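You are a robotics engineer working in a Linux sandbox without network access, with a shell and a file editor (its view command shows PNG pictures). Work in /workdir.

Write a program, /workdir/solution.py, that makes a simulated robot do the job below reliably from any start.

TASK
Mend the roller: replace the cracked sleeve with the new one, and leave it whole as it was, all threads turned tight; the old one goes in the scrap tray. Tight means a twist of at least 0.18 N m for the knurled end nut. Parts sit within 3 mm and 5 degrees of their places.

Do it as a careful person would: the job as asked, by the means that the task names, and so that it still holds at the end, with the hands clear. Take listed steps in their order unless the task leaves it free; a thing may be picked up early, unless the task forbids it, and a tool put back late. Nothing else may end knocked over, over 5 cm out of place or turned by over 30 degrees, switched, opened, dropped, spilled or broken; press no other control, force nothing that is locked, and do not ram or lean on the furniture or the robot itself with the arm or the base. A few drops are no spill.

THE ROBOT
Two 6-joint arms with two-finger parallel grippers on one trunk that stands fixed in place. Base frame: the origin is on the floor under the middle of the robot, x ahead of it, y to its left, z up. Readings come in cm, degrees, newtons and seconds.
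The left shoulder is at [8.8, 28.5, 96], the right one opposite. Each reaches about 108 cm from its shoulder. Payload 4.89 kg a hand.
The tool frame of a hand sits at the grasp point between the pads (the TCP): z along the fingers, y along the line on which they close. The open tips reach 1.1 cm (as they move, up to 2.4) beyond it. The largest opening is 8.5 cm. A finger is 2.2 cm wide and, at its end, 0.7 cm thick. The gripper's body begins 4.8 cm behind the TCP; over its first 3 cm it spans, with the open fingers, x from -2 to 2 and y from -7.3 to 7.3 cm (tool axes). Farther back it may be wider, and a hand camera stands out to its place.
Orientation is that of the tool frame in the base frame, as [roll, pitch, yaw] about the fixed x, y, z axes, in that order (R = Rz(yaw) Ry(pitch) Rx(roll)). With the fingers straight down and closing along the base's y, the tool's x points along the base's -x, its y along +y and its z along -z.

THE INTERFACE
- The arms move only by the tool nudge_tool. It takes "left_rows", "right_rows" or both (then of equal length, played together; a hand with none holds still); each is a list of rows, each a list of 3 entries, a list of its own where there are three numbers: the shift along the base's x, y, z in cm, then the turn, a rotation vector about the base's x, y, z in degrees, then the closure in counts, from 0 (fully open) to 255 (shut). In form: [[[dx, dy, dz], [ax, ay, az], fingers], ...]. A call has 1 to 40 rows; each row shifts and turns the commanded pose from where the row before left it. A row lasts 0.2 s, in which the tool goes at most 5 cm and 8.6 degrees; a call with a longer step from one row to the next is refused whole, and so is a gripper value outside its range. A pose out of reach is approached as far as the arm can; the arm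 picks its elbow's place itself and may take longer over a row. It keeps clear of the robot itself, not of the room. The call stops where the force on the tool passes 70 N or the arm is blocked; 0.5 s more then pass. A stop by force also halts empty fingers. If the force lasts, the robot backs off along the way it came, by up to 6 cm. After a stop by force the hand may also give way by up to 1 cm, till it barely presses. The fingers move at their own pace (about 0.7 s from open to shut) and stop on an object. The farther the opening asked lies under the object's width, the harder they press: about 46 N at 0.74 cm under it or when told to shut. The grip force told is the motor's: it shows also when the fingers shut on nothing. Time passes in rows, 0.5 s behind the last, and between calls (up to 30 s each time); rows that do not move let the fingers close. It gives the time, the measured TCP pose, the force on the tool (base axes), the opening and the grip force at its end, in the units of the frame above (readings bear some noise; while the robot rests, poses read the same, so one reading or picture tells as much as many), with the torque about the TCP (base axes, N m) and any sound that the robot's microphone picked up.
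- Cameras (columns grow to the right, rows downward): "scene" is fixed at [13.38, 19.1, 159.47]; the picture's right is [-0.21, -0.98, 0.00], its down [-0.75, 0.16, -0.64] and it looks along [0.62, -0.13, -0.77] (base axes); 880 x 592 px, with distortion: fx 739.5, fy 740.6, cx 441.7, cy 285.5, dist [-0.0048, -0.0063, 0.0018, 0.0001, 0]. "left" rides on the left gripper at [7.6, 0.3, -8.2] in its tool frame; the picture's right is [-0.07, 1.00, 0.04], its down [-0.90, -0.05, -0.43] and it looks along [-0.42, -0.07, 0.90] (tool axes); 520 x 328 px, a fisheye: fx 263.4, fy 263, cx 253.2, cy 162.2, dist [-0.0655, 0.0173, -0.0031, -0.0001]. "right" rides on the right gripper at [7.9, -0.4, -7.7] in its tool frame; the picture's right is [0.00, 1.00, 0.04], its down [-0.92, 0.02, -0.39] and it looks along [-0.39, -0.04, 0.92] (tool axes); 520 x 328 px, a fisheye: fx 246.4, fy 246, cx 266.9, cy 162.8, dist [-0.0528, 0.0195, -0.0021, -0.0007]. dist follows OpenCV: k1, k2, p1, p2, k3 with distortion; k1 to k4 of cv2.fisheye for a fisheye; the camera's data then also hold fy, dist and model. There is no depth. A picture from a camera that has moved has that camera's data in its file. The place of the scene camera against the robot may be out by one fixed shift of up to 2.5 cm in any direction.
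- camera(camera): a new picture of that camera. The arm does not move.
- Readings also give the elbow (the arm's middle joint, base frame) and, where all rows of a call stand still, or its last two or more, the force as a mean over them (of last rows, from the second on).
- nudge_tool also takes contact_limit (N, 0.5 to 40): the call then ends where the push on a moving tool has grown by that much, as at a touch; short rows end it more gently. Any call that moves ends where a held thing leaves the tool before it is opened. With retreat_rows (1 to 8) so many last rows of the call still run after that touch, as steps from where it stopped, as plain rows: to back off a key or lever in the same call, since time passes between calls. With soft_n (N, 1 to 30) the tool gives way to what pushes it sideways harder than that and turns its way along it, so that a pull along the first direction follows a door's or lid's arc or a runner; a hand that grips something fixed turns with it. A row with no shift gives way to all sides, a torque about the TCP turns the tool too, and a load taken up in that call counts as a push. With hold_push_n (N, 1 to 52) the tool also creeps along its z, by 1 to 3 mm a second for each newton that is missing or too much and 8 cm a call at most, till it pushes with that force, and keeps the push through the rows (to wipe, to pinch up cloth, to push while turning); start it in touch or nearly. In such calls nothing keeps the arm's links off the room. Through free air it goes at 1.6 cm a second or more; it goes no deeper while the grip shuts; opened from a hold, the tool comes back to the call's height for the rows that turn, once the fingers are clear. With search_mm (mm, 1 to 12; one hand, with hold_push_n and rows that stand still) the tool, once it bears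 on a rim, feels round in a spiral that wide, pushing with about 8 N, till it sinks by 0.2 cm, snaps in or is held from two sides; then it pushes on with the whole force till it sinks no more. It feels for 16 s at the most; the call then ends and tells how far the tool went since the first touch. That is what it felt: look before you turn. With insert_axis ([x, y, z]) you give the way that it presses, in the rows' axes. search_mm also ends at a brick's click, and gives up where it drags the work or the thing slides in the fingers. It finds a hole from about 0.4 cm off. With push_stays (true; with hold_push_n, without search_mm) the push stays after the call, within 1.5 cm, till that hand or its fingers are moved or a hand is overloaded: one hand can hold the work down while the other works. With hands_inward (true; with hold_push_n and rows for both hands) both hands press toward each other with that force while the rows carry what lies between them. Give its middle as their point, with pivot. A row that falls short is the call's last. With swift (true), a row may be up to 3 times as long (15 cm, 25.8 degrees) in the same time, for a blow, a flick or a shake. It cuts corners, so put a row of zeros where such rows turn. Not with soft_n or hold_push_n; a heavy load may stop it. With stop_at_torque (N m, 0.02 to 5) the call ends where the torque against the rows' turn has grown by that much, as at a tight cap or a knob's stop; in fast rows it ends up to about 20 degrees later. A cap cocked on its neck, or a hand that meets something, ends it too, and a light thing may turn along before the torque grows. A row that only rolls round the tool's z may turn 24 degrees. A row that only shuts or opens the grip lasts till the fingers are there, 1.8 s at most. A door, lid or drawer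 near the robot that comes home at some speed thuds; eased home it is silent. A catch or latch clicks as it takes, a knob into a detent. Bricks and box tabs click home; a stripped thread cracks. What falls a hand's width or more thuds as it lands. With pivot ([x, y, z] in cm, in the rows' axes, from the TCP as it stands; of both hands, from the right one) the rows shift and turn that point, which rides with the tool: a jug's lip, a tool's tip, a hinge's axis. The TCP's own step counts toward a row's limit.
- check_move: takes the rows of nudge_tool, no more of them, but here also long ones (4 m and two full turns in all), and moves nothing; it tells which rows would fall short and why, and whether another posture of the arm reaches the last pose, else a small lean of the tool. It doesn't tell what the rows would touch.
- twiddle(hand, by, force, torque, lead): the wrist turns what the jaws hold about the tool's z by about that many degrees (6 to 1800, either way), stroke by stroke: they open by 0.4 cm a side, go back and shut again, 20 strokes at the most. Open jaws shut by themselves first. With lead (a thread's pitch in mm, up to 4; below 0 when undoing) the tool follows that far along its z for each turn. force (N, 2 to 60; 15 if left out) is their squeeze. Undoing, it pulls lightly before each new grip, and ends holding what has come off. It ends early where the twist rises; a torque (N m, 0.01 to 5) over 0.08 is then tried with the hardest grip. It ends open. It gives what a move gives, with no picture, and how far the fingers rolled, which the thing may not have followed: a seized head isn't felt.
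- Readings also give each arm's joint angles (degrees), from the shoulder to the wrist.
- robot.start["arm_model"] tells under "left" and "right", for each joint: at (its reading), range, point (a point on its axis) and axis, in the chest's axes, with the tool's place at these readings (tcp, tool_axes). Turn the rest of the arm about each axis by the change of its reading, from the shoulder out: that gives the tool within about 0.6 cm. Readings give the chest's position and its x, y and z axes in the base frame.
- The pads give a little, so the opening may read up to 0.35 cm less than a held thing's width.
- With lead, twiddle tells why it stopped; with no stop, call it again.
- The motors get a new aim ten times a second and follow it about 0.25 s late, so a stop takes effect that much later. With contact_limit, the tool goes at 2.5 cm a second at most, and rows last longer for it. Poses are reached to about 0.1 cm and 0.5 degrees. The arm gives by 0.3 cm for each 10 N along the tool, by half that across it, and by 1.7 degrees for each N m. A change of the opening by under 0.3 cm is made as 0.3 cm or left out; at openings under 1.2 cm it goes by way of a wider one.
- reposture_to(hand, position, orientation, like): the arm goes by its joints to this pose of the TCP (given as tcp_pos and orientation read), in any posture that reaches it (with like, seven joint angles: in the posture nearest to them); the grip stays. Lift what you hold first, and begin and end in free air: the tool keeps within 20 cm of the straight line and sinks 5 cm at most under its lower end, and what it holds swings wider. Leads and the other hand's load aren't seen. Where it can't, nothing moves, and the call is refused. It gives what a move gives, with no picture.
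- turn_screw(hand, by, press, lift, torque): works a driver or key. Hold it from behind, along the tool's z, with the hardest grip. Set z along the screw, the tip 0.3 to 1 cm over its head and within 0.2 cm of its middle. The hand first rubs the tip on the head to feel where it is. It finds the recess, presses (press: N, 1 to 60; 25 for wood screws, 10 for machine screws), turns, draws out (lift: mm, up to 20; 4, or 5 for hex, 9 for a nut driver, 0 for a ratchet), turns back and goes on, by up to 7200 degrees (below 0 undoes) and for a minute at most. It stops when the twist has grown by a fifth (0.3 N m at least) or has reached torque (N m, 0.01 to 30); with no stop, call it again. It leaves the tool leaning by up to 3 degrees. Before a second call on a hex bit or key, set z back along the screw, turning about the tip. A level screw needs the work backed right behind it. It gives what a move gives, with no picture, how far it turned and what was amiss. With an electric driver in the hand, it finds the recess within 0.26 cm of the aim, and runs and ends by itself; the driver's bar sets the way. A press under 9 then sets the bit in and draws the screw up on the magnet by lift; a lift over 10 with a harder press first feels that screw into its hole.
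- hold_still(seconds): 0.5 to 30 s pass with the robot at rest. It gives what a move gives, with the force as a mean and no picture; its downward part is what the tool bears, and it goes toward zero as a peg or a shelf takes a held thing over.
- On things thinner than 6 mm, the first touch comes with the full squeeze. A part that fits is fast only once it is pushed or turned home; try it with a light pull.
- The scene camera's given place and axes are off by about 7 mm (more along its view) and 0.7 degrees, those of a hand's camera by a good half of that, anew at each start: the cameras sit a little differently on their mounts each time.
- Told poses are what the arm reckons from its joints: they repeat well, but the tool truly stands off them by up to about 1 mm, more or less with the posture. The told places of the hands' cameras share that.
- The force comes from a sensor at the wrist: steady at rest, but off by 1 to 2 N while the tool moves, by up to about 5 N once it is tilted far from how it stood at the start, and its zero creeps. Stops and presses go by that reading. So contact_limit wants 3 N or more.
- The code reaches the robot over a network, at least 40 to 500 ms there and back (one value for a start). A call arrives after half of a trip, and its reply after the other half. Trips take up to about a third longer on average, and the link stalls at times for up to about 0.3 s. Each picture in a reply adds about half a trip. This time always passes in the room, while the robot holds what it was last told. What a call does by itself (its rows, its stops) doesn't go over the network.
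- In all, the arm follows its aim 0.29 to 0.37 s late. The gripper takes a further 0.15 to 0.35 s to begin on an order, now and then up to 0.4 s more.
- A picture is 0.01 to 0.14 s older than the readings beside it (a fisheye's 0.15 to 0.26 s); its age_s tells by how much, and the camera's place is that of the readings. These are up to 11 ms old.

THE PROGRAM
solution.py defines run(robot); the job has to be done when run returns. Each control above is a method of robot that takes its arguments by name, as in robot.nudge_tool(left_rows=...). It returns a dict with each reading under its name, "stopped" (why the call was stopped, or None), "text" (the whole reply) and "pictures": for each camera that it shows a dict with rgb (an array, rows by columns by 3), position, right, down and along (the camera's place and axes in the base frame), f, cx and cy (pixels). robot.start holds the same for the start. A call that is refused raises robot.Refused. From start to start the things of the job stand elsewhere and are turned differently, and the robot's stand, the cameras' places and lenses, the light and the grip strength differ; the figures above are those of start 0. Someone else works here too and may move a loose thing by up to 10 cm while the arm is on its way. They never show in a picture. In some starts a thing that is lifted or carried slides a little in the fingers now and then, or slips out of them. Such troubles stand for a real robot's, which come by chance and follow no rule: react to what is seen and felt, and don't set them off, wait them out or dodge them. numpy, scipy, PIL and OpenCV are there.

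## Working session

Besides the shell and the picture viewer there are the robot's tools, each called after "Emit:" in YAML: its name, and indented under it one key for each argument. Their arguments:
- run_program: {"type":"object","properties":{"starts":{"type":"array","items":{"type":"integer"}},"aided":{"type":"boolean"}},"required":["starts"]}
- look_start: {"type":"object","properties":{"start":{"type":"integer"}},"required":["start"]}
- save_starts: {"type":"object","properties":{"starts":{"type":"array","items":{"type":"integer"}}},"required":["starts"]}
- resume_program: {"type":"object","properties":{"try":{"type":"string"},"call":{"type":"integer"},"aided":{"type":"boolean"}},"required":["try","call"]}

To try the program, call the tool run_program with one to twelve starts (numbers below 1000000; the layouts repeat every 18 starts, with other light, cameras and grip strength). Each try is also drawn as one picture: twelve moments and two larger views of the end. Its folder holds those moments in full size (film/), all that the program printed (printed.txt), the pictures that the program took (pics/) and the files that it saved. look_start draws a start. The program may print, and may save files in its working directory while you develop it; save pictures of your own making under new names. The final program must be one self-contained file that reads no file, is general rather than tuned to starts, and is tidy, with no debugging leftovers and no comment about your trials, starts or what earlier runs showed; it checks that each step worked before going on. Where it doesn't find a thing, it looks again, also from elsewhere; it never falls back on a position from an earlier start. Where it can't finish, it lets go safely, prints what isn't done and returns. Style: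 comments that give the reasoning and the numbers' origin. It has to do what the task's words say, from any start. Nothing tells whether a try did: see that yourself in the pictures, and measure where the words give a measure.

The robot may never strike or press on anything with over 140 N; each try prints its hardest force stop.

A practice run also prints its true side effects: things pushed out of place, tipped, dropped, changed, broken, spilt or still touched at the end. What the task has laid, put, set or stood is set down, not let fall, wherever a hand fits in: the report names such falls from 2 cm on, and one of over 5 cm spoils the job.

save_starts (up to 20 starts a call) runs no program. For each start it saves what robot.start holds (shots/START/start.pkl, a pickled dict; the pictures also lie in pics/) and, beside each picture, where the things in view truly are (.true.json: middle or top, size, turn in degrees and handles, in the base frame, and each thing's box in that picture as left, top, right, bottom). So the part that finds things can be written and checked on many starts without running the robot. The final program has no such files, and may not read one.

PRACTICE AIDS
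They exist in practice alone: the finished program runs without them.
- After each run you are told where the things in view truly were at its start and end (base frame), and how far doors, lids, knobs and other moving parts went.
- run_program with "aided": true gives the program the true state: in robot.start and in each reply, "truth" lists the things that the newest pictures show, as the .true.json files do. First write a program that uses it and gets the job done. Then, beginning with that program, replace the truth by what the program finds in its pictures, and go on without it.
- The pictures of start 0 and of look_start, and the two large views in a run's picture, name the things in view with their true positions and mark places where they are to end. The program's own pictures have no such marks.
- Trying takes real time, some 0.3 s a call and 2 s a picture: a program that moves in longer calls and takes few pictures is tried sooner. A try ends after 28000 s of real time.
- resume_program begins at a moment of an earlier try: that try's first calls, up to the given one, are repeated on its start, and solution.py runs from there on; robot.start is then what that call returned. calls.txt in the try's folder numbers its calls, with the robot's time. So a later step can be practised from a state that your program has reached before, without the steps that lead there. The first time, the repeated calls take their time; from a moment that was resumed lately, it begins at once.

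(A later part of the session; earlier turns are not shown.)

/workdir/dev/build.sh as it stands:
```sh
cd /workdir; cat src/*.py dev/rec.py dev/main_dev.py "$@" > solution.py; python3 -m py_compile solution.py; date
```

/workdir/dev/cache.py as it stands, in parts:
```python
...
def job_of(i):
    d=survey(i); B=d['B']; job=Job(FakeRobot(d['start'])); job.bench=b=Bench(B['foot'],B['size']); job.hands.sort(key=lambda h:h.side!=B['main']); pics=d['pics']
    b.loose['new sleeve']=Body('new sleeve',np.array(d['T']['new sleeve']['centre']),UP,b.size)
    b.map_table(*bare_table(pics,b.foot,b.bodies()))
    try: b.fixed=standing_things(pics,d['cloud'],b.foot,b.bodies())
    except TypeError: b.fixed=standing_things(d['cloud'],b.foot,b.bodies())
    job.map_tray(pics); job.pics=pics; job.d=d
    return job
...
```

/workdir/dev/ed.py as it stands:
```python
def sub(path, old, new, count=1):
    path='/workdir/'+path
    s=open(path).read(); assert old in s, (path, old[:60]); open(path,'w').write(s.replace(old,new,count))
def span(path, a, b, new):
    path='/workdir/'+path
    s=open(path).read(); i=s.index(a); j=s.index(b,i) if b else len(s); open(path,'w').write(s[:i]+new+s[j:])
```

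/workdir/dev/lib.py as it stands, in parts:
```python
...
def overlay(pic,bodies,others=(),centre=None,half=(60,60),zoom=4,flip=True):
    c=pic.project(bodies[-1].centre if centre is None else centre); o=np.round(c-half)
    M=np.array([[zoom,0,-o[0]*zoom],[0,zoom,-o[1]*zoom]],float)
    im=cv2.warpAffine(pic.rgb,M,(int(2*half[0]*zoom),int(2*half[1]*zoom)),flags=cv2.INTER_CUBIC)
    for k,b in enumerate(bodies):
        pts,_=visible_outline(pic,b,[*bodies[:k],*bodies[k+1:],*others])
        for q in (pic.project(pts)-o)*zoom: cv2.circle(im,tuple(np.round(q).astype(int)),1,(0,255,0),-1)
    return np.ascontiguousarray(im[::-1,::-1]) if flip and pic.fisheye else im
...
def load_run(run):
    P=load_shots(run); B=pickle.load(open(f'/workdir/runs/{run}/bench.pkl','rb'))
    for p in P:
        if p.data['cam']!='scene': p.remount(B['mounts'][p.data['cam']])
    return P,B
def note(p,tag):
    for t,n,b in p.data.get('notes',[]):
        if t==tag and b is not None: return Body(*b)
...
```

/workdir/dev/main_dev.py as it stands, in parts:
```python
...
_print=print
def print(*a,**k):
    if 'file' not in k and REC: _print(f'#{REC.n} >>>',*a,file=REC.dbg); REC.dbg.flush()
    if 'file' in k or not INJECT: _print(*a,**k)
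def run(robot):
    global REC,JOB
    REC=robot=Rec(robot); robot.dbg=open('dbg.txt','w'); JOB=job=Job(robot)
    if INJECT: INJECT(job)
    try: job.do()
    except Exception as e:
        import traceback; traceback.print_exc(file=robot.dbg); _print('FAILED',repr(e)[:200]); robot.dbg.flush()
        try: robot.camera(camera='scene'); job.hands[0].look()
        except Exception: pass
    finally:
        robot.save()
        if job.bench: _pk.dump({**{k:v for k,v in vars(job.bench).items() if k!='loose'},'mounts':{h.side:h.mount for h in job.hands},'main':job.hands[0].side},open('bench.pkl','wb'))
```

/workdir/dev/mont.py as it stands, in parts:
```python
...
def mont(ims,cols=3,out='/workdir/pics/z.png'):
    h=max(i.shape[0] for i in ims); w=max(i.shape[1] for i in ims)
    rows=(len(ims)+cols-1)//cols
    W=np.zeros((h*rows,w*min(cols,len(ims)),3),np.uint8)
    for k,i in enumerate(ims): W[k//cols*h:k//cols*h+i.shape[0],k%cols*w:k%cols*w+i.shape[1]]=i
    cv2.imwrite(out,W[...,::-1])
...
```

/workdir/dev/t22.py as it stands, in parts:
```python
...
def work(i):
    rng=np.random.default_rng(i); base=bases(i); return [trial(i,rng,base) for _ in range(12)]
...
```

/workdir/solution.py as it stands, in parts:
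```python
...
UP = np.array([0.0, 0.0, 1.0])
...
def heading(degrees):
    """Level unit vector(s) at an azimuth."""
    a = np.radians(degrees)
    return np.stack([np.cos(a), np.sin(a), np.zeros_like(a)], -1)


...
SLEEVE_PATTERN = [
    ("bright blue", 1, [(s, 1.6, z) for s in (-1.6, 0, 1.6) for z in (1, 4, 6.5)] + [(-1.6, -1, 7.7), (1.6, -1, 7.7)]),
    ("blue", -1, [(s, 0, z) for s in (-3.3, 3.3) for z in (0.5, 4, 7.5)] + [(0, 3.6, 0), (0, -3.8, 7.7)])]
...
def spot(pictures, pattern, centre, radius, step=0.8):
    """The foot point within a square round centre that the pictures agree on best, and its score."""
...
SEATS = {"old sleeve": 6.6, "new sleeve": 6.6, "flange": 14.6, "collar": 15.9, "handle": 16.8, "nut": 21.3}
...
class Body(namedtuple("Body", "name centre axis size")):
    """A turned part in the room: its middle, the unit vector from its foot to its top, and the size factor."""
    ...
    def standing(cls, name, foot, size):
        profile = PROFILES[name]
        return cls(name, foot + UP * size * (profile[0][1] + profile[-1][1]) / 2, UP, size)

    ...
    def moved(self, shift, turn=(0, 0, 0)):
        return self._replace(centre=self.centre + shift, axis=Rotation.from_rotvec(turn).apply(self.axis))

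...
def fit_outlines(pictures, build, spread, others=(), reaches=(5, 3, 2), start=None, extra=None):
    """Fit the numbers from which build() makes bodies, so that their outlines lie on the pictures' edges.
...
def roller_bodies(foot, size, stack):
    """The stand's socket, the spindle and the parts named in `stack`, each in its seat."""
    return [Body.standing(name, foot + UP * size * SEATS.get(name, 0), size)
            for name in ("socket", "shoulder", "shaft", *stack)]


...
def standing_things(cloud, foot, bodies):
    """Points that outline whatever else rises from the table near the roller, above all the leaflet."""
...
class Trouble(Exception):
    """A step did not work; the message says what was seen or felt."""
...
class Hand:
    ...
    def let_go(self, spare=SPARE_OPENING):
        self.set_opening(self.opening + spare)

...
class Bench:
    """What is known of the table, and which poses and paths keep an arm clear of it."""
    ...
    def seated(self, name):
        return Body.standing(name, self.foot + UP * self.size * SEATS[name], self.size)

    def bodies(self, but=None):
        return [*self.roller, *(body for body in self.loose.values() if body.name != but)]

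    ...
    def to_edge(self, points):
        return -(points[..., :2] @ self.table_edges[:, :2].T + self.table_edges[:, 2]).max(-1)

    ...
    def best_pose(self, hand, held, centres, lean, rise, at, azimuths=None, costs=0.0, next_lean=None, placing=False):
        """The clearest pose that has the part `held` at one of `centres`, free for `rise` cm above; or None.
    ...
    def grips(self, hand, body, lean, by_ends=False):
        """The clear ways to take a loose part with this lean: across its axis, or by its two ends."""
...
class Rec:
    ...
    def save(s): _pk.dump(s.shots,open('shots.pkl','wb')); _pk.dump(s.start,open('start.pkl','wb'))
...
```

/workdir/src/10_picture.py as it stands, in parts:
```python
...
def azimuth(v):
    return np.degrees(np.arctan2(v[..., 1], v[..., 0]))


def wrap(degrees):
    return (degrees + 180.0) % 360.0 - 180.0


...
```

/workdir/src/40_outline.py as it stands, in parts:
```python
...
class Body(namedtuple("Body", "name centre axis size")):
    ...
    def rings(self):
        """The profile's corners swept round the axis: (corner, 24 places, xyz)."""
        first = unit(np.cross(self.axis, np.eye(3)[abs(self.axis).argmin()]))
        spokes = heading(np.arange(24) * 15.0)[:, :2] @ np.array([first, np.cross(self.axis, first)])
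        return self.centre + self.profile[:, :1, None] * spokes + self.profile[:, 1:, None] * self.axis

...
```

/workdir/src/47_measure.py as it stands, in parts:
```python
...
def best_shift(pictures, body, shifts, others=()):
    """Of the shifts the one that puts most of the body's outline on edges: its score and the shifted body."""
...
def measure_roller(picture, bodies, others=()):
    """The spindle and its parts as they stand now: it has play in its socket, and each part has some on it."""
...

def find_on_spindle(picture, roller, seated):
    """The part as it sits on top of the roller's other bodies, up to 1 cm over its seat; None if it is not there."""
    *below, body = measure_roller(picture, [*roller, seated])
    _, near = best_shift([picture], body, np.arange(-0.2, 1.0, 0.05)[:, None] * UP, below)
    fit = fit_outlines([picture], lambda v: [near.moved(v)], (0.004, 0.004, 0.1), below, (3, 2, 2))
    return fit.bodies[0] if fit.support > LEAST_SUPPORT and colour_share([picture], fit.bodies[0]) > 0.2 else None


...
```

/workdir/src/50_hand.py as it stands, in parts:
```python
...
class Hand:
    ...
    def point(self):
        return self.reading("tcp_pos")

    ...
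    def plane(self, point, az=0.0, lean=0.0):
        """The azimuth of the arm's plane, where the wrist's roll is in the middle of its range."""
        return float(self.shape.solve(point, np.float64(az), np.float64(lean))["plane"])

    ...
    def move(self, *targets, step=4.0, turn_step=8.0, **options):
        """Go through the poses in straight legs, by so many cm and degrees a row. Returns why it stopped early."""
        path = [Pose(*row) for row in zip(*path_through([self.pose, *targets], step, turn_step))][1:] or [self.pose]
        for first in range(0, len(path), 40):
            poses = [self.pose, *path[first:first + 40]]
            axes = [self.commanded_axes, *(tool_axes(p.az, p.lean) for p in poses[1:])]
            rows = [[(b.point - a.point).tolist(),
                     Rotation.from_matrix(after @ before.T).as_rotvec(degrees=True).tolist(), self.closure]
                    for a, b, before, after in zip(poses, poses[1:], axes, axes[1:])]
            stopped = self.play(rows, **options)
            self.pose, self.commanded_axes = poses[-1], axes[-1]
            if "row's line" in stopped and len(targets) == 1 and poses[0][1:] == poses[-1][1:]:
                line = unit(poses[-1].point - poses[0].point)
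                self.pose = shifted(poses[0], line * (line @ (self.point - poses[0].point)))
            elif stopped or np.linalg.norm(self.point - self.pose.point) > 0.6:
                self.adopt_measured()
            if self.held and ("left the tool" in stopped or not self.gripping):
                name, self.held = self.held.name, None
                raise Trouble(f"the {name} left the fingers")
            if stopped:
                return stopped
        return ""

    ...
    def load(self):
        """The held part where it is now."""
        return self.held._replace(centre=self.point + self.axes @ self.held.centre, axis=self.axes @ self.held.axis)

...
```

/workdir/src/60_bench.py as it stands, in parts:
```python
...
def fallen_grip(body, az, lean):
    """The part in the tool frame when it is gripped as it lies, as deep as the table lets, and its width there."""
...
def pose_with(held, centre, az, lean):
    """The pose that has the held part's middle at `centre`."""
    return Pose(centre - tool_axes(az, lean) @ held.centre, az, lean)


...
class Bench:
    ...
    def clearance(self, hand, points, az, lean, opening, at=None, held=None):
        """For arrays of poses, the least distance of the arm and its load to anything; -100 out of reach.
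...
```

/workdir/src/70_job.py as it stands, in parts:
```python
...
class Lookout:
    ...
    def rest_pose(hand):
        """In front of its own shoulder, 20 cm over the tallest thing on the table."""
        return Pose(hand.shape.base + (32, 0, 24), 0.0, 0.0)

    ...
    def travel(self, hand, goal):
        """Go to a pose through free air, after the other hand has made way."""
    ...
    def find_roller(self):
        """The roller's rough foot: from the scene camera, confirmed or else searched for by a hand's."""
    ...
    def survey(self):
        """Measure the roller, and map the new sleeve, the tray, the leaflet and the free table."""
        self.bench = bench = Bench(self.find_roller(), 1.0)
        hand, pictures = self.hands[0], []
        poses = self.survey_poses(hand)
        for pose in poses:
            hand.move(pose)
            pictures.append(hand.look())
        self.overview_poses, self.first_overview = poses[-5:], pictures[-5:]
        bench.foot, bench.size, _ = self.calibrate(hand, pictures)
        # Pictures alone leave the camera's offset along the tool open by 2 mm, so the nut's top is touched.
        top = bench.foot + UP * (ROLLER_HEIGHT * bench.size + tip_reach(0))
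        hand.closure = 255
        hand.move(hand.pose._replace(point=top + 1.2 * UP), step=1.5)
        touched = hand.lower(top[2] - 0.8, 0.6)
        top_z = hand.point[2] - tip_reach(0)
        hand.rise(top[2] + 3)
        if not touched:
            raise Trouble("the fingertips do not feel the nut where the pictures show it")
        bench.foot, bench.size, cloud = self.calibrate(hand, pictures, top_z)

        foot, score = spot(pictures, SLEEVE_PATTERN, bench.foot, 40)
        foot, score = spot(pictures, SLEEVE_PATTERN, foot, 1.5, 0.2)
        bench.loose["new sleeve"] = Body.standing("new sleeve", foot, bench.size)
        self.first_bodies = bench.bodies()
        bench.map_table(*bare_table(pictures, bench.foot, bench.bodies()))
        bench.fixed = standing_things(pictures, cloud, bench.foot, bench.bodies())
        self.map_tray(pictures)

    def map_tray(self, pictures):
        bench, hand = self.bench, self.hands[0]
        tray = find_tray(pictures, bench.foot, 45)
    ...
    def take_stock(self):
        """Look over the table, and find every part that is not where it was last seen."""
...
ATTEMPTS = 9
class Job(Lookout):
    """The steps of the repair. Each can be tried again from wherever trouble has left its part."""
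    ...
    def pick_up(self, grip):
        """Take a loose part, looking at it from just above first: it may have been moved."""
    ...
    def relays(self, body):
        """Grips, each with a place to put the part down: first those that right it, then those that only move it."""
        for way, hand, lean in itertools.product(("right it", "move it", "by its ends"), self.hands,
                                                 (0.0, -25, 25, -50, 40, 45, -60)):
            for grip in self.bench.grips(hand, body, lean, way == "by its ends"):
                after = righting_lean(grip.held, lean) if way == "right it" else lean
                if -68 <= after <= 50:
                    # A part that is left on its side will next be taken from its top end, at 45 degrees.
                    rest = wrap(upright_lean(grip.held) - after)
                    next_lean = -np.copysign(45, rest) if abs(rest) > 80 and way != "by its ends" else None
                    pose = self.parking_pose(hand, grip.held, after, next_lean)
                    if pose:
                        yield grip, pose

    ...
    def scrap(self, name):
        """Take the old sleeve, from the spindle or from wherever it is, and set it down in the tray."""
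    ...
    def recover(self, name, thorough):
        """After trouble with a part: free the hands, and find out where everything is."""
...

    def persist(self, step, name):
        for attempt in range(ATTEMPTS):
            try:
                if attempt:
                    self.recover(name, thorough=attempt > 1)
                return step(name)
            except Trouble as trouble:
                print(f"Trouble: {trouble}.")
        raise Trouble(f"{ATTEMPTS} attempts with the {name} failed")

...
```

```bash
cd /workdir/dev; python3 - <<'E'
from ed import *
sub('src/70_job.py','(0.0, -25, 25, -50, 40, 45, -60)','(0.0, -25, 25, -50, 40, -45, 45, -60)')
import glob,re,pickle,numpy as np
for f in sorted(glob.glob('../runs/01*/bench.pkl')):
    B=pickle.load(open(f,'rb')); L=open(f[:-9]+'log.txt').read().split('\n')
    for k,l in enumerate(L):
        if 'left the tool' in l:
            m=re.search(r'nudge (\w) (\d+) .*?(\[[-\d., ]+,[-\d., ]+\]) (\[[-\d., ]+\]) F',l); p=np.array(eval(m[3]))-B['foot']
            g=[j for j in range(k) if re.search(r'nudge \w 1 \[0 0 0\]',L[j])][-1]; m2=re.search(r'(\[[-\d., ]+,[-\d., ]+\]) (\[[-\d., ]+\]) F.* w (\S+) (\S+)',L[g]); q=np.array(eval(m2[1]))-B['foot']
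            print(f[8:-10],k+1,'CL' if 'contact' in l else '',re.search(r'row \d+',l)[0],'/',m[2],'r',np.hypot(*p[:2]).round(1),'z',p[2].round(1),'from z',q[2].round(),'w',m2[3],m2[4])
E
```

```text
011_start0 93  row 8 / 16 r 17.3 z 26.1 from z 18.0 w 1.92 26.2
011_start12 119  row 7 / 19 r 16.5 z 31.2 from z 13.0 w 4.4 33.8
012_start12 106 CL row 14 / 21 r 0.3 z 24.0 from z 17.0 w 2.0 36.4
013_start0 93  row 14 / 17 r 17.6 z 12.6 from z 18.0 w 1.92 26.6
014_start12 106  row 17 / 17 r 17.8 z 5.8 from z 17.0 w 2.0 37.0
014_start12 154  row 14 / 14 r 0.8 z 31.6 from z 7.0 w 4.55 41.3
015_start9 67  row 18 / 28 r 12.3 z 8.2 from z 25.0 w 2.57 36.2
016_start0 106  row 9 / 23 r 9.0 z 17.6 from z 17.0 w 2.08 26.7
016_start12 80  row 13 / 23 r 13.0 z 17.8 from z 19.0 w 2.45 47.4
016_start12 152  row 9 / 24 r 7.6 z 10.7 from z 7.0 w 4.55 41.6
016_start12 207  row 12 / 12 r 13.7 z 10.3 from z 3.0 w 4.55 51.7
016_start12 242  row 18 / 26 r 9.3 z 21.7 from z 7.0 w 4.45 30.9
016_start9 212  row 6 / 25 r 12.8 z 10.0 from z 3.0 w 2.48 28.0
016_start9 249  row 8 / 23 r 11.4 z 10.1 from z 3.0 w 2.51 28.2
016_start9 284  row 16 / 18 r 6.8 z 28.7 from z 3.0 w 2.43 21.9
017_start13 204  row 7 / 23 r 9.6 z 10.0 from z 3.0 w 2.48 31.3
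017_start14 209  row 7 / 21 r 10.2 z 9.6 from z 3.0 w 2.39 39.9
017_start14 251  row 15 / 22 r 9.1 z 18.2 from z 3.0 w 2.37 39.2
017_start16 175  row 18 / 29 r 9.0 z 11.4 from z 3.0 w 1.96 47.2
017_start4 106  row 22 / 22 r 18.7 z 5.8 from z 17.0 w 2.07 50.2
017_start4 132  row 12 / 26 r 8.8 z 14.9 from z 13.0 w 4.4 35.4
017_start4 194  row 24 / 27 r 8.3 z 27.9 from z 3.0 w 2.0 55.3
017_start7 93  row 8 / 26 r 11.8 z 26.5 from z 18.0 w 1.84 22.4
```

```bash
cd /workdir/dev; python3 - <<'E'
from ed import *
span('src/47_measure.py','def find_on_spindle','    fit = fit_outlines([picture], lambda v: [near.moved(v)], (0.004','''def find_on_spindle(picture, roller, seated):
    """The part as it sits over the roller's other bodies, in its seat or caught higher up; None if it is not there."""
    *below, body = measure_roller(picture, [*roller, seated])
    _, near = max((best_shift([picture], body.moved(rise * UP), np.arange(-0.2, 0.8, 0.05)[:, None] * UP, below)
                   for rise in np.arange(below[1].highest - seated.lowest)), key=lambda found: found[0])
''')
sub('src/70_job.py','''        foot, score = spot(pictures, SLEEVE_PATTERN, bench.foot, 40)
        foot, score = spot(pictures, SLEEVE_PATTERN, foot, 1.5, 0.2)
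        bench.loose["new sleeve"] = Body.standing("new sleeve", foot, bench.size)
''','''        foot, score = spot(pictures, SLEEVE_PATTERN, spot(pictures, SLEEVE_PATTERN, bench.foot, 40)[0], 1.5, 0.2)
        if score > 0.35:
            bench.loose["new sleeve"] = Body.standing("new sleeve", foot, bench.size)
''')
sub('src/70_job.py','''        bench.fixed = standing_things(pictures, cloud, bench.foot, bench.bodies())
        self.map_tray(pictures)
''','''        bench.fixed = standing_things(pictures, cloud, bench.foot, bench.bodies())
        self.map_tray(pictures)
        if "new sleeve" not in bench.loose:
            self.take_stock()
''')
sub('src/70_job.py','''        self.bench = bench = Bench(self.find_roller(), 1.0)
        hand, pictures = self.hands[0], []
''','''        self.bench = bench = Bench(self.find_roller(), 1.0)
        hand, pictures = self.hands[0], []
        hand.closure = 0
''')
span('src/70_job.py','    def persist(self',None,'''    def confirm(self, name):
        """At the end, see that the old sleeve is still in the tray."""
        self.take_stock()
        self.scrap(name)

    def persist(self, step, *name):
        """Try a step again and again, each time from the state in which the trouble has left its part."""
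        for attempt in range(ATTEMPTS if name else 3):
            try:
                if attempt and name:
                    self.recover(*name, thorough=attempt > 1)
                step(*name)
                return True
            except (Trouble, ValueError) as trouble:  # the latter comes of a picture with too little in it
                print(f"Trouble: {trouble}.")
        return False

    def withdraw(self):
        """Leave nothing in the fingers, and both hands clear of the work."""
        for action, hand in itertools.product((self.free_hand, self.free_hand, self.rest), self.hands):
            with suppress(Trouble):
                if self.bench:
                    action(hand)
''')
open('/workdir/src/90_run.py','w').write('''

def run(robot):
    job = Job(robot)
    steps = [("find the things", job.survey),
             *((f"take the {name} off", job.park, name) for name in ("nut", "handle", "collar", "flange")),
             ("put the old sleeve in the tray", job.scrap, "old sleeve"),
             *((f"fit the {name}", job.fit, name) for name in ("new sleeve", "flange", "collar", "handle", "nut")),
             ("check the tray", job.confirm, "old sleeve")]
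    while steps and job.persist(*steps[0][1:]):
        steps.pop(0)
    job.withdraw()
    print(f"Not done: {', '.join(step[0] for step in steps)}." if steps else "The roller is mended.")
''')
span('dev/main_dev.py','def run(robot):',None,'''_run=run; _init=Job.__init__
def _init2(s,r):
    global JOB
    _init(s,r); JOB=s
    if INJECT: INJECT(s)
Job.__init__=_init2
def run(robot):
    global REC
    REC=robot=Rec(robot); robot.dbg=open('dbg.txt','w')
    try: _run(robot)
    except Exception as e:
        import traceback; traceback.print_exc(file=robot.dbg); _print('FAILED',repr(e)[:200]); robot.dbg.flush()
    finally:
        robot.save(); job=JOB
        if job.bench: _pk.dump({**{k:v for k,v in vars(job.bench).items() if k!='loose'},'mounts':{h.side:h.mount for h in job.hands},'main':job.hands[0].side},open('bench.pkl','wb'))
''')
E
cat rep.py; cat > inject.py <<'E'

def INJECT(job):
    fit=job.fit; done=set()
    def messy(name):
        b=job.bench; rng=np.random.default_rng(int(b.foot[0]*100)+len(done)+SEED)
        if name in done or name not in MESSY: return fit(name)
        done.add(name)
        for _ in range(300):
            l0=float(rng.choice([40,40,25,0])); G=b.grips(job.hands[0],b.loose[name],l0)
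            if not G: continue
            g=G[0]; l1=float(rng.choice([-88,-80,-65]))
            where=rng.choice(WHERE)
            p={'free':b.lane+np.r_[rng.normal(0,7,2),0],'plate':b.foot+heading(rng.uniform(0,360))*rng.uniform(5,7),'tray':b.tray+np.r_[rng.normal(0,2,2),0]}[where]
            if where!='tray' and b.to_edge(p)<13: continue
            pose=b.best_pose(g.hand,g.held,p+UP*rng.uniform(6,10),l1,1,None,placing=True)
            if pose: break
        else: return fit(name)
        job.pick_up(g); job.travel(g.hand,pose); g.hand.let_go(); job.robot.hold_still(seconds=1)
        raise Trouble(f'INJECTED {name} {where} {l0} {l1} {p[:2]}')
    job.fit=messy
E
cat > cfg.py <<'E'
SEED=0; MESSY=('flange','collar','nut'); WHERE=['free','free','free','plate','tray']
E
bash build.sh dev/inject.py dev/cfg.py; python3 -m pyflakes ../solution.py 2>&1 | head; cat > t24.py <<'E'
from lib import *
import sys
for run in ['017_start14','016_start9','017_start17','016_start12']:
    P,B=load_run(run); out=[]
    for k,p in enumerate(P):
        for t,n,b in p.data.get('notes',[]):
            if t=='on_spindle':
                st=[x for x in p.data['stack'] if x!=n]; seat=Body.standing(n,B['foot']+UP*B['size']*SEATS[n],B['size']); t0=time.time()
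                r=find_on_spindle(p,roller_bodies(B['foot'],B['size'],st),seat)
                out.append((n[0],None if b is None else round(float(b[1][2]-seat.centre[2]),2),None if r is None else round(float(r.centre[2]-seat.centre[2]),2)))
    print(run,round(time.time()-t0,2),*[f'{a}:{b}/{c}' for a,b,c in out])
E
python3 t24.py
```

```text
import sys,re,glob
# short report on runs
for r in sys.argv[1:]:
    L=open(r+'/dbg.txt').read().splitlines(); print('==',r.split('/')[-1])
    for l in L:
        m=re.search(r'err \[([^\]]*)\]',l)
        big=m and max(abs(float(x)) for x in m[1].split())>0.25
        if big or '>>>' in l or 'MOVED' in l or 'NONE' in l or 'recognise' in l or 'Error' in l: print('  ',l[:150])
    out=[]
    for l in open(r+'/log.txt'):
        m=re.search(r'^(\d+) .* (\d+) \[.*\[([^\]]*)\] \[([^\]]*)\] F \[([^\]]*)\] T \[([^\]]*)\] w (\S+) (\S+) ?(.*)',l)
        if m and float(m[8])>5 and 'swift' in l:
            T=m[6].split(', '); out.append(f"{T[2]}{'*' if m[9] else ''}")
    print('   Tz',' '.join(out[-12:]))
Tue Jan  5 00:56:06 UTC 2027
python3.13: No module named pyflakes
017_start14 0.16 n:0.0/0.0 h:0.02/0.02 c:0.06/0.06 f:-0.07/-0.07 o:0.02/0.02 n:0.01/0.01 f:-0.15/-0.15 c:-0.02/-0.02 h:0.06/0.06 n:None/None n:None/None n:0.01/0.01
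016_start9 0.15 n:0.02/0.02 h:0.04/0.04 c:0.02/0.02 f:0.06/0.06 o:0.05/0.05 n:0.01/0.01 f:0.06/0.06 c:-0.08/-0.08 h:None/None h:None/None h:None/None h:None/None
017_start17 0.16 n:-0.01/-0.01 h:0.04/0.04 c:0.03/0.03 f:0.01/0.01 o:-0.0/-0.0 n:0.02/0.02 f:-0.13/-0.13 c:0.01/0.01 h:0.04/0.04 n:0.0/0.0
016_start12 0.16 n:-0.0/-0.0 h:0.07/0.07 c:-0.05/-0.05 f:0.0/0.0 o:-0.02/-0.02 n:None/None n:None/None n:None/None n:None/None n:None/None n:None/None n:-0.0/-0.0 f:-0.05/-0.05 c:0.05/0.05 h:0.16/0.16 n:-0.0/-0.0
```

Emit:
run_program:
  starts: [0,1,2,3,5,6,8,10,11,13,15,17]
  aided: true

```text
start 0: the program ran to its end; ended at 720 s after 322 calls; force stops 0; side effects: none; picture: runs/018_start0/film.png
truly, at the start (base frame, cm): new sleeve middle [56.5, 15.6, 76.5], turned -116.0 degrees; end flange middle [67.3, 9.4, 87.4], turned -44.0 degrees; brass collar middle [67.3, 9.4, 88.5], turned -44.0 degrees; roller handle middle [67.3, 9.4, 91.1], turned -44.0 degrees; knurled end nut middle [67.3, 9.4, 94.1], turned -44.0 degrees; cracked sleeve middle [67.3, 9.4, 82.9], turned -44.0 degrees; scrap top [87.6, -13.1, 73.1], turned -48.0 degrees; leaflet middle [74.9, 36.5, 86.7], turned -39.0 degrees; roller spindle middle [67.3, 9.4, 83.9], turned -44.0 degrees
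truly, at the end (base frame, cm): new sleeve middle [67.3, 9.4, 82.9], turned -165.0 degrees; end flange middle [67.3, 9.4, 87.4], turned 102.0 degrees; brass collar middle [73.8, 22.9, 73.6], turned -140.0 degrees; roller handle middle [73.9, 0.3, 74.8], turned 26.0 degrees; knurled end nut middle [78.7, 6.3, 73.5], turned 117.0 degrees; cracked sleeve middle [88.1, -13.3, 77.0], turned -134.0 degrees; scrap top [87.6, -13.1, 73.1], turned -48.0 degrees

start 1: the program ran to its end; ended at 784 s after 381 calls; force stops 0; side effects: none; picture: runs/018_start1/film.png
truly, at the start (base frame, cm): new sleeve middle [52.3, -1.5, 76.8], turned -96.0 degrees; end flange middle [71.9, 5.0, 87.5], turned 0.0 degrees; brass collar middle [71.9, 5.0, 88.6], turned 0.0 degrees; roller handle middle [71.9, 5.0, 91.1], turned 0.0 degrees; knurled end nut middle [71.9, 5.0, 94.1], turned 0.0 degrees; cracked sleeve middle [71.9, 5.0, 83.1], turned 0.0 degrees; scrap top [99.3, 4.0, 73.4], turned 6.0 degrees
truly, at the end (base frame, cm): new sleeve middle [72.0, 5.0, 83.1], turned -104.0 degrees; end flange middle [72.0, 5.0, 87.5], turned 110.0 degrees; brass collar middle [71.9, 5.0, 88.6], turned 23.0 degrees; roller handle middle [71.9, 5.0, 91.1], turned 13.0 degrees; knurled end nut middle [71.9, 5.0, 94.1], turned -37.0 degrees; cracked sleeve middle [99.8, 4.0, 77.2], turned 71.0 degrees; scrap top [99.3, 4.0, 73.4], turned 6.0 degrees

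start 2: the program ran to its end; ended at 803 s after 371 calls; force stops 0; side effects: none; picture: runs/018_start2/film.png
truly, at the start (base frame, cm): new sleeve middle [44.7, 7.4, 77.3], turned -90.0 degrees; end flange middle [64.8, 3.8, 88.4], turned -5.0 degrees; brass collar middle [64.8, 3.8, 89.5], turned -5.0 degrees; roller handle middle [64.8, 3.8, 92.2], turned -5.0 degrees; knurled end nut middle [64.8, 3.8, 95.2], turned -5.0 degrees; cracked sleeve middle [64.8, 3.8, 83.8], turned -5.0 degrees; scrap top [95.6, -2.7, 73.8], turned 13.0 degrees; leaflet middle [66.9, 38.4, 87.1], turned -11.0 degrees
truly, at the end (base frame, cm): new sleeve middle [64.7, 3.8, 83.8], turned -106.0 degrees; end flange middle [64.8, 3.8, 88.4], turned 99.0 degrees; brass collar middle [64.8, 3.8, 89.5], turned 137.0 degrees; roller handle middle [64.8, 3.8, 92.2], turned 24.0 degrees; knurled end nut middle [64.8, 3.8, 95.2], turned -170.0 degrees; cracked sleeve middle [96.2, -2.9, 77.8], turned 62.0 degrees; scrap top [95.6, -2.7, 73.8], turned 13.0 degrees

start 3: the program ran to its end; ended at 772 s after 387 calls; force stops 0; side effects: none; picture: runs/018_start3/film.png
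truly, at the start (base frame, cm): new sleeve middle [70.3, 22.4, 77.5], turned 175.0 degrees; end flange middle [75.5, 3.4, 88.0], turned -49.0 degrees; brass collar middle [75.5, 3.4, 89.0], turned -49.0 degrees; roller handle middle [75.5, 3.4, 91.5], turned -49.0 degrees; knurled end nut middle [75.5, 3.4, 94.4], turned -49.0 degrees; cracked sleeve middle [75.5, 3.4, 83.7], turned -49.0 degrees; scrap top [90.0, -21.0, 74.1], turned -41.0 degrees
truly, at the end (base frame, cm): new sleeve middle [75.5, 3.4, 83.6], turned 140.0 degrees; end flange middle [75.5, 3.4, 88.0], turned -7.0 degrees; brass collar middle [75.5, 3.4, 89.0], turned -4.0 degrees; roller handle middle [75.4, 3.4, 91.5], turned -37.0 degrees; knurled end nut middle [75.5, 3.4, 94.4], turned 141.0 degrees; cracked sleeve middle [90.2, -21.6, 77.9], turned -139.0 degrees; scrap top [90.0, -21.0, 74.1], turned -41.0 degrees

start 5: the program ran to its end; ended at 652 s after 302 calls; force stops 0; side effects: none; picture: runs/018_start5/film.png
truly, at the start (base frame, cm): new sleeve middle [46.1, -6.1, 77.8], turned 5.0 degrees; end flange middle [69.6, 4.9, 88.9], turned 2.0 degrees; brass collar middle [69.6, 4.9, 90.0], turned 2.0 degrees; roller handle middle [69.6, 4.9, 92.7], turned 2.0 degrees; knurled end nut middle [69.6, 4.9, 95.8], turned 2.0 degrees; cracked sleeve middle [69.6, 4.9, 84.3], turned 2.0 degrees; scrap top [97.7, 1.2, 74.2], turned -13.0 degrees; leaflet middle [59.1, 44.4, 87.2], turned 9.0 degrees; roller spindle middle [69.6, 4.9, 85.3], turned 2.0 degrees
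truly, at the end (base frame, cm): new sleeve middle [69.6, 4.9, 84.3], turned 20.0 degrees; end flange middle [69.6, 4.9, 88.9], turned 12.0 degrees; roller handle middle [53.4, 12.7, 76.0], turned 47.0 degrees; knurled end nut middle [60.6, 11.5, 74.6], turned 177.0 degrees; cracked sleeve middle [98.4, 1.2, 78.2], turned 71.0 degrees; leaflet middle [59.1, 44.4, 87.2], turned 9.0 degrees

start 6: the program ran to its end; ended at 850 s after 392 calls; force stops 0; side effects: none; picture: runs/018_start6/film.png
truly, at the start (base frame, cm): new sleeve middle [51.4, 7.8, 76.5], turned 104.0 degrees; end flange middle [59.6, -7.4, 87.6], turned -42.0 degrees; brass collar middle [59.6, -7.4, 88.6], turned -42.0 degrees; roller handle middle [59.6, -7.4, 91.3], turned -42.0 degrees; knurled end nut middle [59.6, -7.4, 94.3], turned -42.0 degrees; cracked sleeve middle [59.6, -7.4, 83.0], turned -42.0 degrees; scrap top [79.4, -26.2, 73.0], turned -42.0 degrees
truly, at the end (base frame, cm): new sleeve middle [59.6, -7.4, 83.0], turned 39.0 degrees; end flange middle [59.7, -7.4, 87.5], turned 48.0 degrees; brass collar middle [59.6, -7.4, 88.6], turned 169.0 degrees; roller handle middle [59.7, -7.4, 91.3], turned -42.0 degrees; knurled end nut middle [59.6, -7.4, 94.3], turned 17.0 degrees; cracked sleeve middle [79.8, -26.4, 76.9], turned -143.0 degrees; scrap top [79.4, -26.2, 73.0], turned -42.0 degrees

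start 8: the program ran to its end; ended at 901 s after 370 calls; force stops 0; side effects: none; picture: runs/018_start8/film.png
truly, at the start (base frame, cm): new sleeve middle [68.8, 22.6, 76.3], turned -75.0 degrees; end flange middle [79.5, 14.1, 86.7], turned -47.0 degrees; brass collar middle [79.5, 14.1, 87.8], turned -47.0 degrees; roller handle middle [79.5, 14.1, 90.3], turned -47.0 degrees; knurled end nut middle [79.5, 14.1, 93.2], turned -47.0 degrees; cracked sleeve middle [79.5, 14.1, 82.4], turned -47.0 degrees; scrap top [97.1, -6.6, 73.0], turned -62.0 degrees
truly, at the end (base frame, cm): new sleeve middle [79.5, 14.0, 82.4], turned -102.0 degrees; end flange middle [79.5, 14.0, 86.7], turned 26.0 degrees; brass collar middle [79.5, 14.1, 87.8], turned -89.0 degrees; roller handle middle [79.4, 14.1, 90.3], turned -36.0 degrees; knurled end nut middle [79.5, 14.1, 93.2], turned 105.0 degrees; cracked sleeve middle [95.4, -6.9, 76.7], turned 66.0 degrees; scrap top [97.1, -6.6, 73.0], turned -62.0 degrees

start 10: the program ran to its end; ended at 776 s after 361 calls; force stops 0; side effects: none; picture: runs/018_start10/film.png
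truly, at the start (base frame, cm): new sleeve middle [63.4, 19.1, 76.1], turned 82.0 degrees; end flange middle [75.9, 13.2, 86.9], turned -48.0 degrees; brass collar middle [75.9, 13.2, 87.9], turned -48.0 degrees; roller handle middle [75.9, 13.2, 90.5], turned -48.0 degrees; knurled end nut middle [75.9, 13.2, 93.5], turned -48.0 degrees; cracked sleeve middle [75.9, 13.2, 82.4], turned -48.0 degrees; scrap top [94.0, -11.9, 72.7], turned -47.0 degrees
truly, at the end (base frame, cm): new sleeve middle [75.9, 13.2, 82.4], turned 79.0 degrees; end flange middle [75.9, 13.2, 86.9], turned -22.0 degrees; brass collar middle [75.8, 13.3, 87.9], turned -24.0 degrees; roller handle middle [75.9, 13.2, 90.5], turned -15.0 degrees; knurled end nut middle [98.6, 15.5, 73.5], turned -89.0 degrees; cracked sleeve middle [93.7, -11.3, 76.5], turned 69.0 degrees; scrap top [94.0, -11.9, 72.7], turned -47.0 degrees

start 11: the program ran to its end; ended at 817 s after 384 calls; force stops 0; side effects: none; picture: runs/018_start11/film.png
truly, at the start (base frame, cm): new sleeve middle [69.2, 21.2, 77.7], turned -163.0 degrees; end flange middle [71.6, 2.5, 89.1], turned -50.0 degrees; brass collar middle [71.6, 2.5, 90.2], turned -50.0 degrees; roller handle middle [71.6, 2.5, 92.9], turned -50.0 degrees; knurled end nut middle [71.6, 2.5, 96.0], turned -50.0 degrees; cracked sleeve middle [71.6, 2.5, 84.4], turned -50.0 degrees; scrap top [86.7, -21.8, 74.1], turned -59.0 degrees
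truly, at the end (base frame, cm): new sleeve middle [71.6, 2.4, 84.4], turned 163.0 degrees; end flange middle [71.6, 2.5, 89.1], turned 155.0 degrees; brass collar middle [71.6, 2.5, 90.2], turned 130.0 degrees; roller handle middle [71.6, 2.5, 92.9], turned -5.0 degrees; knurled end nut middle [71.6, 2.5, 96.0], turned 161.0 degrees; cracked sleeve middle [86.2, -22.2, 78.1], turned 48.0 degrees; scrap top [86.8, -21.9, 74.1], turned -59.0 degrees

start 13: the program ran to its end; ended at 936 s after 397 calls; force stops 0; side effects: none; picture: runs/018_start13/film.png
truly, at the start (base frame, cm): new sleeve middle [50.1, 20.8, 77.8], turned 110.0 degrees; end flange middle [60.2, 2.3, 89.2], turned -39.0 degrees; brass collar middle [60.2, 2.3, 90.3], turned -39.0 degrees; roller handle middle [60.2, 2.3, 93.1], turned -39.0 degrees; knurled end nut middle [60.2, 2.3, 96.2], turned -39.0 degrees; cracked sleeve middle [60.2, 2.3, 84.5], turned -39.0 degrees; scrap top [82.8, -20.2, 74.2], turned -35.0 degrees; roller spindle middle [60.2, 2.3, 85.5], turned -39.0 degrees
truly, at the end (base frame, cm): new sleeve middle [60.2, 2.4, 84.5], turned 45.0 degrees; end flange middle [60.2, 2.4, 89.2], turned 119.0 degrees; brass collar middle [60.2, 2.3, 90.3], turned 44.0 degrees; roller handle middle [60.2, 2.4, 93.1], turned -12.0 degrees; knurled end nut middle [60.2, 2.3, 96.2], turned -81.0 degrees; cracked sleeve middle [82.8, -20.4, 78.2], turned -145.0 degrees; scrap top [82.8, -20.2, 74.2], turned -35.0 degrees

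start 15: the program ran to its end; ended at 697 s after 296 calls; force stops 0; side effects: none; picture: runs/018_start15/film.png
truly, at the start (base frame, cm): new sleeve middle [58.3, 20.7, 76.1], turned 32.0 degrees; end flange middle [63.0, -3.4, 87.7], turned -90.0 degrees; brass collar middle [63.0, -3.4, 88.9], turned -90.0 degrees; roller handle middle [63.0, -3.4, 91.6], turned -90.0 degrees; knurled end nut middle [63.0, -3.4, 94.8], turned -90.0 degrees; cracked sleeve middle [63.0, -3.4, 82.9], turned -90.0 degrees; scrap top [58.4, -34.2, 72.4], turned -93.0 degrees; roller spindle middle [63.0, -3.4, 83.9], turned -90.0 degrees; scrap tray middle [58.4, -34.2, 73.5], turned -93.0 degrees
truly, at the end (base frame, cm): new sleeve middle [63.0, -3.3, 82.9], turned -76.0 degrees; end flange middle [63.0, -3.3, 87.7], turned -72.0 degrees; brass collar middle [72.8, -12.7, 73.0], turned 176.0 degrees; roller handle middle [69.8, -18.4, 74.3], turned -173.0 degrees; knurled end nut middle [70.9, -11.1, 72.9], turned 65.0 degrees; cracked sleeve middle [58.5, -34.8, 76.5], turned -176.0 degrees; scrap top [58.4, -34.2, 72.4], turned -93.0 degrees

start 17: the program ran to its end; ended at 884 s after 388 calls; force stops 0; side effects: none; picture: runs/018_start17/film.png
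truly, at the start (base frame, cm): new sleeve middle [55.6, 18.1, 76.4], turned 4.0 degrees; end flange middle [63.8, 7.8, 87.7], turned -39.0 degrees; brass collar middle [63.8, 7.8, 88.8], turned -39.0 degrees; roller handle middle [63.8, 7.8, 91.5], turned -39.0 degrees; knurled end nut middle [63.8, 7.8, 94.6], turned -39.0 degrees; cracked sleeve middle [63.8, 7.8, 83.0], turned -39.0 degrees; scrap top [81.8, -14.0, 72.8], turned -40.0 degrees; leaflet middle [76.8, 39.2, 84.7], turned -49.0 degrees
truly, at the end (base frame, cm): new sleeve middle [63.8, 7.8, 83.0], turned -55.0 degrees; end flange middle [63.8, 7.8, 87.7], turned 80.0 degrees; brass collar middle [63.8, 7.8, 88.8], turned -120.0 degrees; roller handle middle [63.8, 7.8, 91.5], turned 123.0 degrees; knurled end nut middle [63.8, 7.8, 94.6], turned 128.0 degrees; cracked sleeve middle [82.0, -14.5, 76.8], turned -131.0 degrees; scrap top [81.8, -14.0, 72.8], turned -40.0 degrees
```

```bash
cd /workdir/dev; for r in ../runs/018*; do echo "== $r $(grep 's1 spot' $r/dbg.txt | awk '{print $NF}')"; grep -E ">>>|Error|recognise" $r/dbg.txt | sed -E 's/ t[0-9]+ / /; s/(tilt [0-9]+\/[0-9]+).*/\1/; s/>>> (Trouble: )?//' | cut -c1-110; done
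```

```text
== ../runs/018_start0 0.82
#161 INJECTED flange free 25.0 -65.0 [66.39 19.98].
#179 s50 recognise flange NONE true [63.4, 23.6, 73.3] 0 [68.86 18.98 73.27] None
#185 s53 recognise flange NONE true [63.4, 23.6, 73.3] 0 [88.06 -8.02 73.27] None
#191 s56 recognise flange NONE true [63.4, 23.6, 73.3] 0 [ 83.56 -15.52  73.27] None
#197 s59 recognise flange NONE true [63.4, 23.6, 73.3] 0 [66.75 -2.06 73.27] None
#205 s63 recognise flange err [ 0.04 -0.01 -0.01] tilt 0/0
#231 INJECTED collar free 0.0 -65.0 [68.   16.56].
#249 s76 recognise collar err [0.06 0.05 0.01] tilt 89/90
#249 no hand can take the collar as it lies.
#261 no hand can take the collar as it lies.
#271 no hand can take the collar as it lies.
#281 no hand can take the collar as it lies.
#291 no hand can take the collar as it lies.
#301 no hand can take the collar as it lies.
#311 no hand can take the collar as it lies.
#321 no hand can take the collar as it lies.
#322 Not done: fit the collar, fit the handle, fit the nut, check the tray.
== ../runs/018_start1 0.82
#160 INJECTED flange free 40.0 -65.0 [64.82 26.55].
#178 s50 recognise flange err [ 0.06  0.03 -0.03] tilt 0/0
#204 INJECTED collar free 40.0 -65.0 [86.46  7.69].
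#223 s63 recognise collar at [89.64 11.7  73.37] ax [0. 0. 1.] [89.66 11.63 73.37] [0. 0. 1.]
#280 INJECTED nut free 40.0 -65.0 [73.6  14.14].
#298 s86 recognise nut err [-0.01 -0.03 -0.08] tilt 89/90
#315 s91 recognise nut err [-0.01 -0.04 -0.07] tilt 0/0
#367 The nut is tightened to 0.44 N m.
#381 The roller is mended.
== ../runs/018_start10 0.43
#160 INJECTED flange free 0.0 -65.0 [86.92 24.28].
#178 s50 recognise flange err [ 0.02  0.01 -0.05] tilt 0/0
#209 the collar is not where it was.
#227 s66 recognise collar err [-0.    0.03 -0.04] tilt 0/0
#270 INJECTED nut free 25.0 -65.0 [87.6 21.5].
#288 s83 recognise nut err [0.1  0.09 0.02] tilt 90/90
#288 no hand can take the nut as it lies.
#300 no hand can take the nut as it lies.
#310 no hand can take the nut as it lies.
#320 no hand can take the nut as it lies.
#330 no hand can take the nut as it lies.
#340 no hand can take the nut as it lies.
#350 no hand can take the nut as it lies.
#360 no hand can take the nut as it lies.
#361 Not done: fit the nut, check the tray.
== ../runs/018_start11 0.54
#160 INJECTED flange free 40.0 -65.0 [74.89 12.65].
#178 s50 recognise flange err [-0.01  0.03  0.07] tilt 0/0
#184 s53 recognise nut err [0.06 0.05 0.02] tilt 0/0
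#210 INJECTED collar free 0.0 -65.0 [85.24 -1.21].
#228 s66 recognise collar at [83.64  1.85 74.16] ax [0. 0. 1.] [83.6   1.92 74.14] [0. 0. 1.]
#285 INJECTED nut free 25.0 -65.0 [89.98 -3.07].
#301 s88 recognise nut err [0.05 0.04 0.06] tilt 91/90
#321 s93 recognise nut err [0.05 0.07 0.05] tilt 0/0
#370 The nut is tightened to 0.42 N m.
#384 The roller is mended.
== ../runs/018_start13 0.41
#157 the flange left the fingers.
#175 s50 recognise flange err [ 0.04 -0.02  0.1 ] tilt 0/0
#201 INJECTED collar free 0.0 -65.0 [72.85 10.83].
#220 s63 recognise collar at [72.65  8.85 74.28] ax [0. 0. 1.] [72.52  8.64 74.31] [0. 0. 1.]
#277 INJECTED nut plate 0.0 -80.0 [65.45  3.53].
#305 s88 recognise nut err [ 0.   -0.07  0.1 ] tilt 88/90
#322 s93 recognise nut err [ 0.04 -0.03  0.04] tilt 0/0
#383 The nut is tightened to 0.47 N m.
#397 The roller is mended.
== ../runs/018_start15 0.71
#160 INJECTED flange free 0.0 -88.0 [69.36 -7.5 ].
#178 s50 recognise flange err [-0.02  0.04  0.  ] tilt 0/0
#204 INJECTED collar free 0.0 -80.0 [74.13 -4.07].
#223 s63 recognise collar err [-0.03  0.07  0.04] tilt 90/90
#223 no hand can take the collar as it lies.
#235 no hand can take the collar as it lies.
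#245 no hand can take the collar as it lies.
#255 no hand can take the collar as it lies.
#265 no hand can take the collar as it lies.
#275 no hand can take the collar as it lies.
#285 no hand can take the collar as it lies.
#295 no hand can take the collar as it lies.
#296 Not done: fit the collar, fit the handle, fit the nut, check the tray.
== ../runs/018_start17 0.32
#160 INJECTED flange free 0.0 -65.0 [76.75 14.25].
#179 s50 recognise flange err [ 0.09 -0.06  0.13] tilt 0/0
#205 INJECTED collar free 40.0 -65.0 [76.42  8.85].
#224 s63 recognise collar err [ 0.06 -0.05  0.08] tilt 0/180
#267 INJECTED nut free 0.0 -65.0 [71.8  18.11].
#285 s80 recognise nut err [0.09 0.02 0.19] tilt 180/180
#314 s88 recognise nut err [ 0.06 -0.04  0.04] tilt 0/0
#374 The nut is tightened to 0.48 N m.
#388 The roller is mended.
== ../runs/018_start2 1.00
#160 INJECTED flange free 0.0 -65.0 [75.76 15.25].
#179 s50 recognise flange err [ 0.05 -0.02  0.01] tilt 0/0
#205 INJECTED collar free 25.0 -65.0 [60.74  7.91].
#223 s63 recognise collar err [ 0.07 -0.03  0.07] tilt 0/180
#280 INJECTED nut free 0.0 -65.0 [63.94  9.79].
#308 s88 recognise nut err [ 0.08 -0.02 -0.01] tilt 0/0
#357 The nut is tightened to 0.46 N m.
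#371 The roller is mended.
== ../runs/018_start3 0.97
#167 the flange is not where it was.
#185 s56 recognise flange err [-0.06 -0.04 -0.04] tilt 0/0
#204 the collar is not where it was.
#222 s69 recognise collar err [-0.03 -0.01 -0.02] tilt 0/0
#265 INJECTED nut free 0.0 -88.0 [75.05 12.86].
#283 s86 recognise nut err [-0.03 -0.03 -0.01] tilt 180/180
#312 s94 recognise nut err [ 0.02  0.01 -0.12] tilt 0/0
#373 The nut is tightened to 0.46 N m.
#387 The roller is mended.
== ../runs/018_start5 0.89
#157 the flange left the fingers.
#175 s50 recognise flange err [ 0.03  0.05 -0.03] tilt 0/0
#201 INJECTED collar plate 0.0 -65.0 [72.31 11.  ].
#229 s65 recognise collar err [0.07 0.01 0.01] tilt 90/90
#229 no hand can take the collar as it lies.
#241 no hand can take the collar as it lies.
#251 no hand can take the collar as it lies.
#261 no hand can take the collar as it lies.
#271 no hand can take the collar as it lies.
#281 no hand can take the collar as it lies.
#291 no hand can take the collar as it lies.
#301 no hand can take the collar as it lies.
#302 Not done: fit the collar, fit the handle, fit the nut, check the tray.
== ../runs/018_start6 0.47
#160 INJECTED flange free 40.0 -65.0 [66.57 -1.61].
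#178 s50 recognise flange NONE true [63.4, -0.1, 73.2] 0 [55.75  6.73 73.27] None
#184 s53 recognise flange NONE true [63.4, -0.1, 73.2] 0 [ 79.75 -21.47  73.27] None
#191 s56 recognise flange err [ 0.03 -0.02  0.07] tilt 0/0
#217 INJECTED collar plate 25.0 -80.0 [60.56 -0.52].
#235 s69 recognise collar err [-0.01  0.03  0.08] tilt 90/90
#252 s74 recognise collar at [51.69  0.38 73.05] ax [0. 0. 1.] [51.7   0.35 73.08] [0. 0. 1.]
#295 INJECTED nut free 25.0 -65.0 [64.71  2.45].
#313 s91 recognise nut err [0.05 0.04 0.  ] tilt 0/0
#378 The nut is tightened to 0.52 N m.
#392 The roller is mended.
== ../runs/018_start8 0.56
#160 INJECTED flange free 40.0 -80.0 [72.4  23.54].
#178 s50 recognise flange err [ 0.06 -0.03 -0.  ] tilt 0/0
#204 INJECTED collar free 40.0 -65.0 [95.76 24.18].
#222 s63 recognise collar err [-0.04 -0.13  0.02] tilt 0/0
#265 INJECTED nut free 25.0 -65.0 [92.3  19.54].
#283 s80 recognise nut err [ 0.08 -0.12  0.07] tilt 90/90
#300 s85 recognise nut err [-0.03 -0.1  -0.06] tilt 0/0
#356 The nut is tightened to 0.44 N m.
#370 The roller is mended.
```

```bash
cd /workdir/dev; cat > t25.py <<'E'
from t22 import *
def stuck(run):
    j=job_of(run); j.__class__=Mock; j.log=[]; b=j.bench; P,B=load_run(run); b.stack=B['stack']; b.loose={}; T=P[-1].data['truth']
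    for n in TN:
        if n not in b.stack: b.loose[n]=Body(n,np.array(T[TN[n]]['centre']),UP,b.size)
    k=[k for k,p in enumerate(P) if note(p,'recognise')][-1]; body=note(P[k],'recognise'); b.loose[body.name]=body
    for h in j.hands: h.pose=j.rest_pose(h)
    return j,body,P[k-2:k+1]
if __name__=='__main__':
  ims=[]
  for i in (0,10,15,5):
    j,body,P=stuck(f'018_start{i}'); b=j.bench; ims+=[overlay(p,[body],half=(70,50),zoom=3) for p in P[1:]]; res=[]
    for hand in j.hands:
      for lean in (0.,-25,25,-50,40,45,-60):
        for az in azimuth(body.axis)+np.array([0,180,90,270]):
            held,w=fallen_grip(body,az,lean); pl=hand.plane(body.centre); rel=az-azimuth(body.axis); az=pl+wrap(az-pl)
            p=pose_with(held,body.centre,az,lean); op=min(np.ptp(held.rings()[...,1])+1.8,8.5)
            res.append((round(float(b.clearance(hand,p.point[None],np.array([az]),np.array([lean]),op,body.name)[0]),1),hand.side[0],lean,round(rel)))
    print(i,body.centre-b.foot,sorted(res)[::-1][:6])
  mont(ims,4)
E
python3 t25.py
```

```text
0 [ 6.5  13.57  0.97] [(-0.3, 'r', 40, 270), (-0.3, 'l', 40, 270), (-0.4, 'r', 25, 270), (-0.4, 'l', 25, 270), (-0.4, 'l', 0.0, 270), (-0.4, 'l', -25, 90)]
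10 [22.82  2.32  1.18] [(-2.3, 'l', 25, 180), (-2.3, 'l', -25, 0), (-3.5, 'l', 40, 180), (-3.9, 'l', 45, 180), (-100.0, 'r', 45, 270), (-100.0, 'r', 45, 180)]
15 [ 9.72 -9.24  1.06] [(-0.3, 'r', 40, 90), (-0.4, 'r', 25, 270), (-0.4, 'r', 25, 90), (-0.4, 'r', 0.0, 270), (-0.4, 'r', 0.0, 90), (-0.4, 'r', -25, 270)]
5 [-2.77  1.57  1.58] [(0.8, 'r', -60, 0), (0.7, 'r', -50, 0), (0.6, 'r', 45, 180), (0.5, 'r', 40, 180), (0.5, 'l', 40, 180), (-0.5, 'r', 25, 180)]
```

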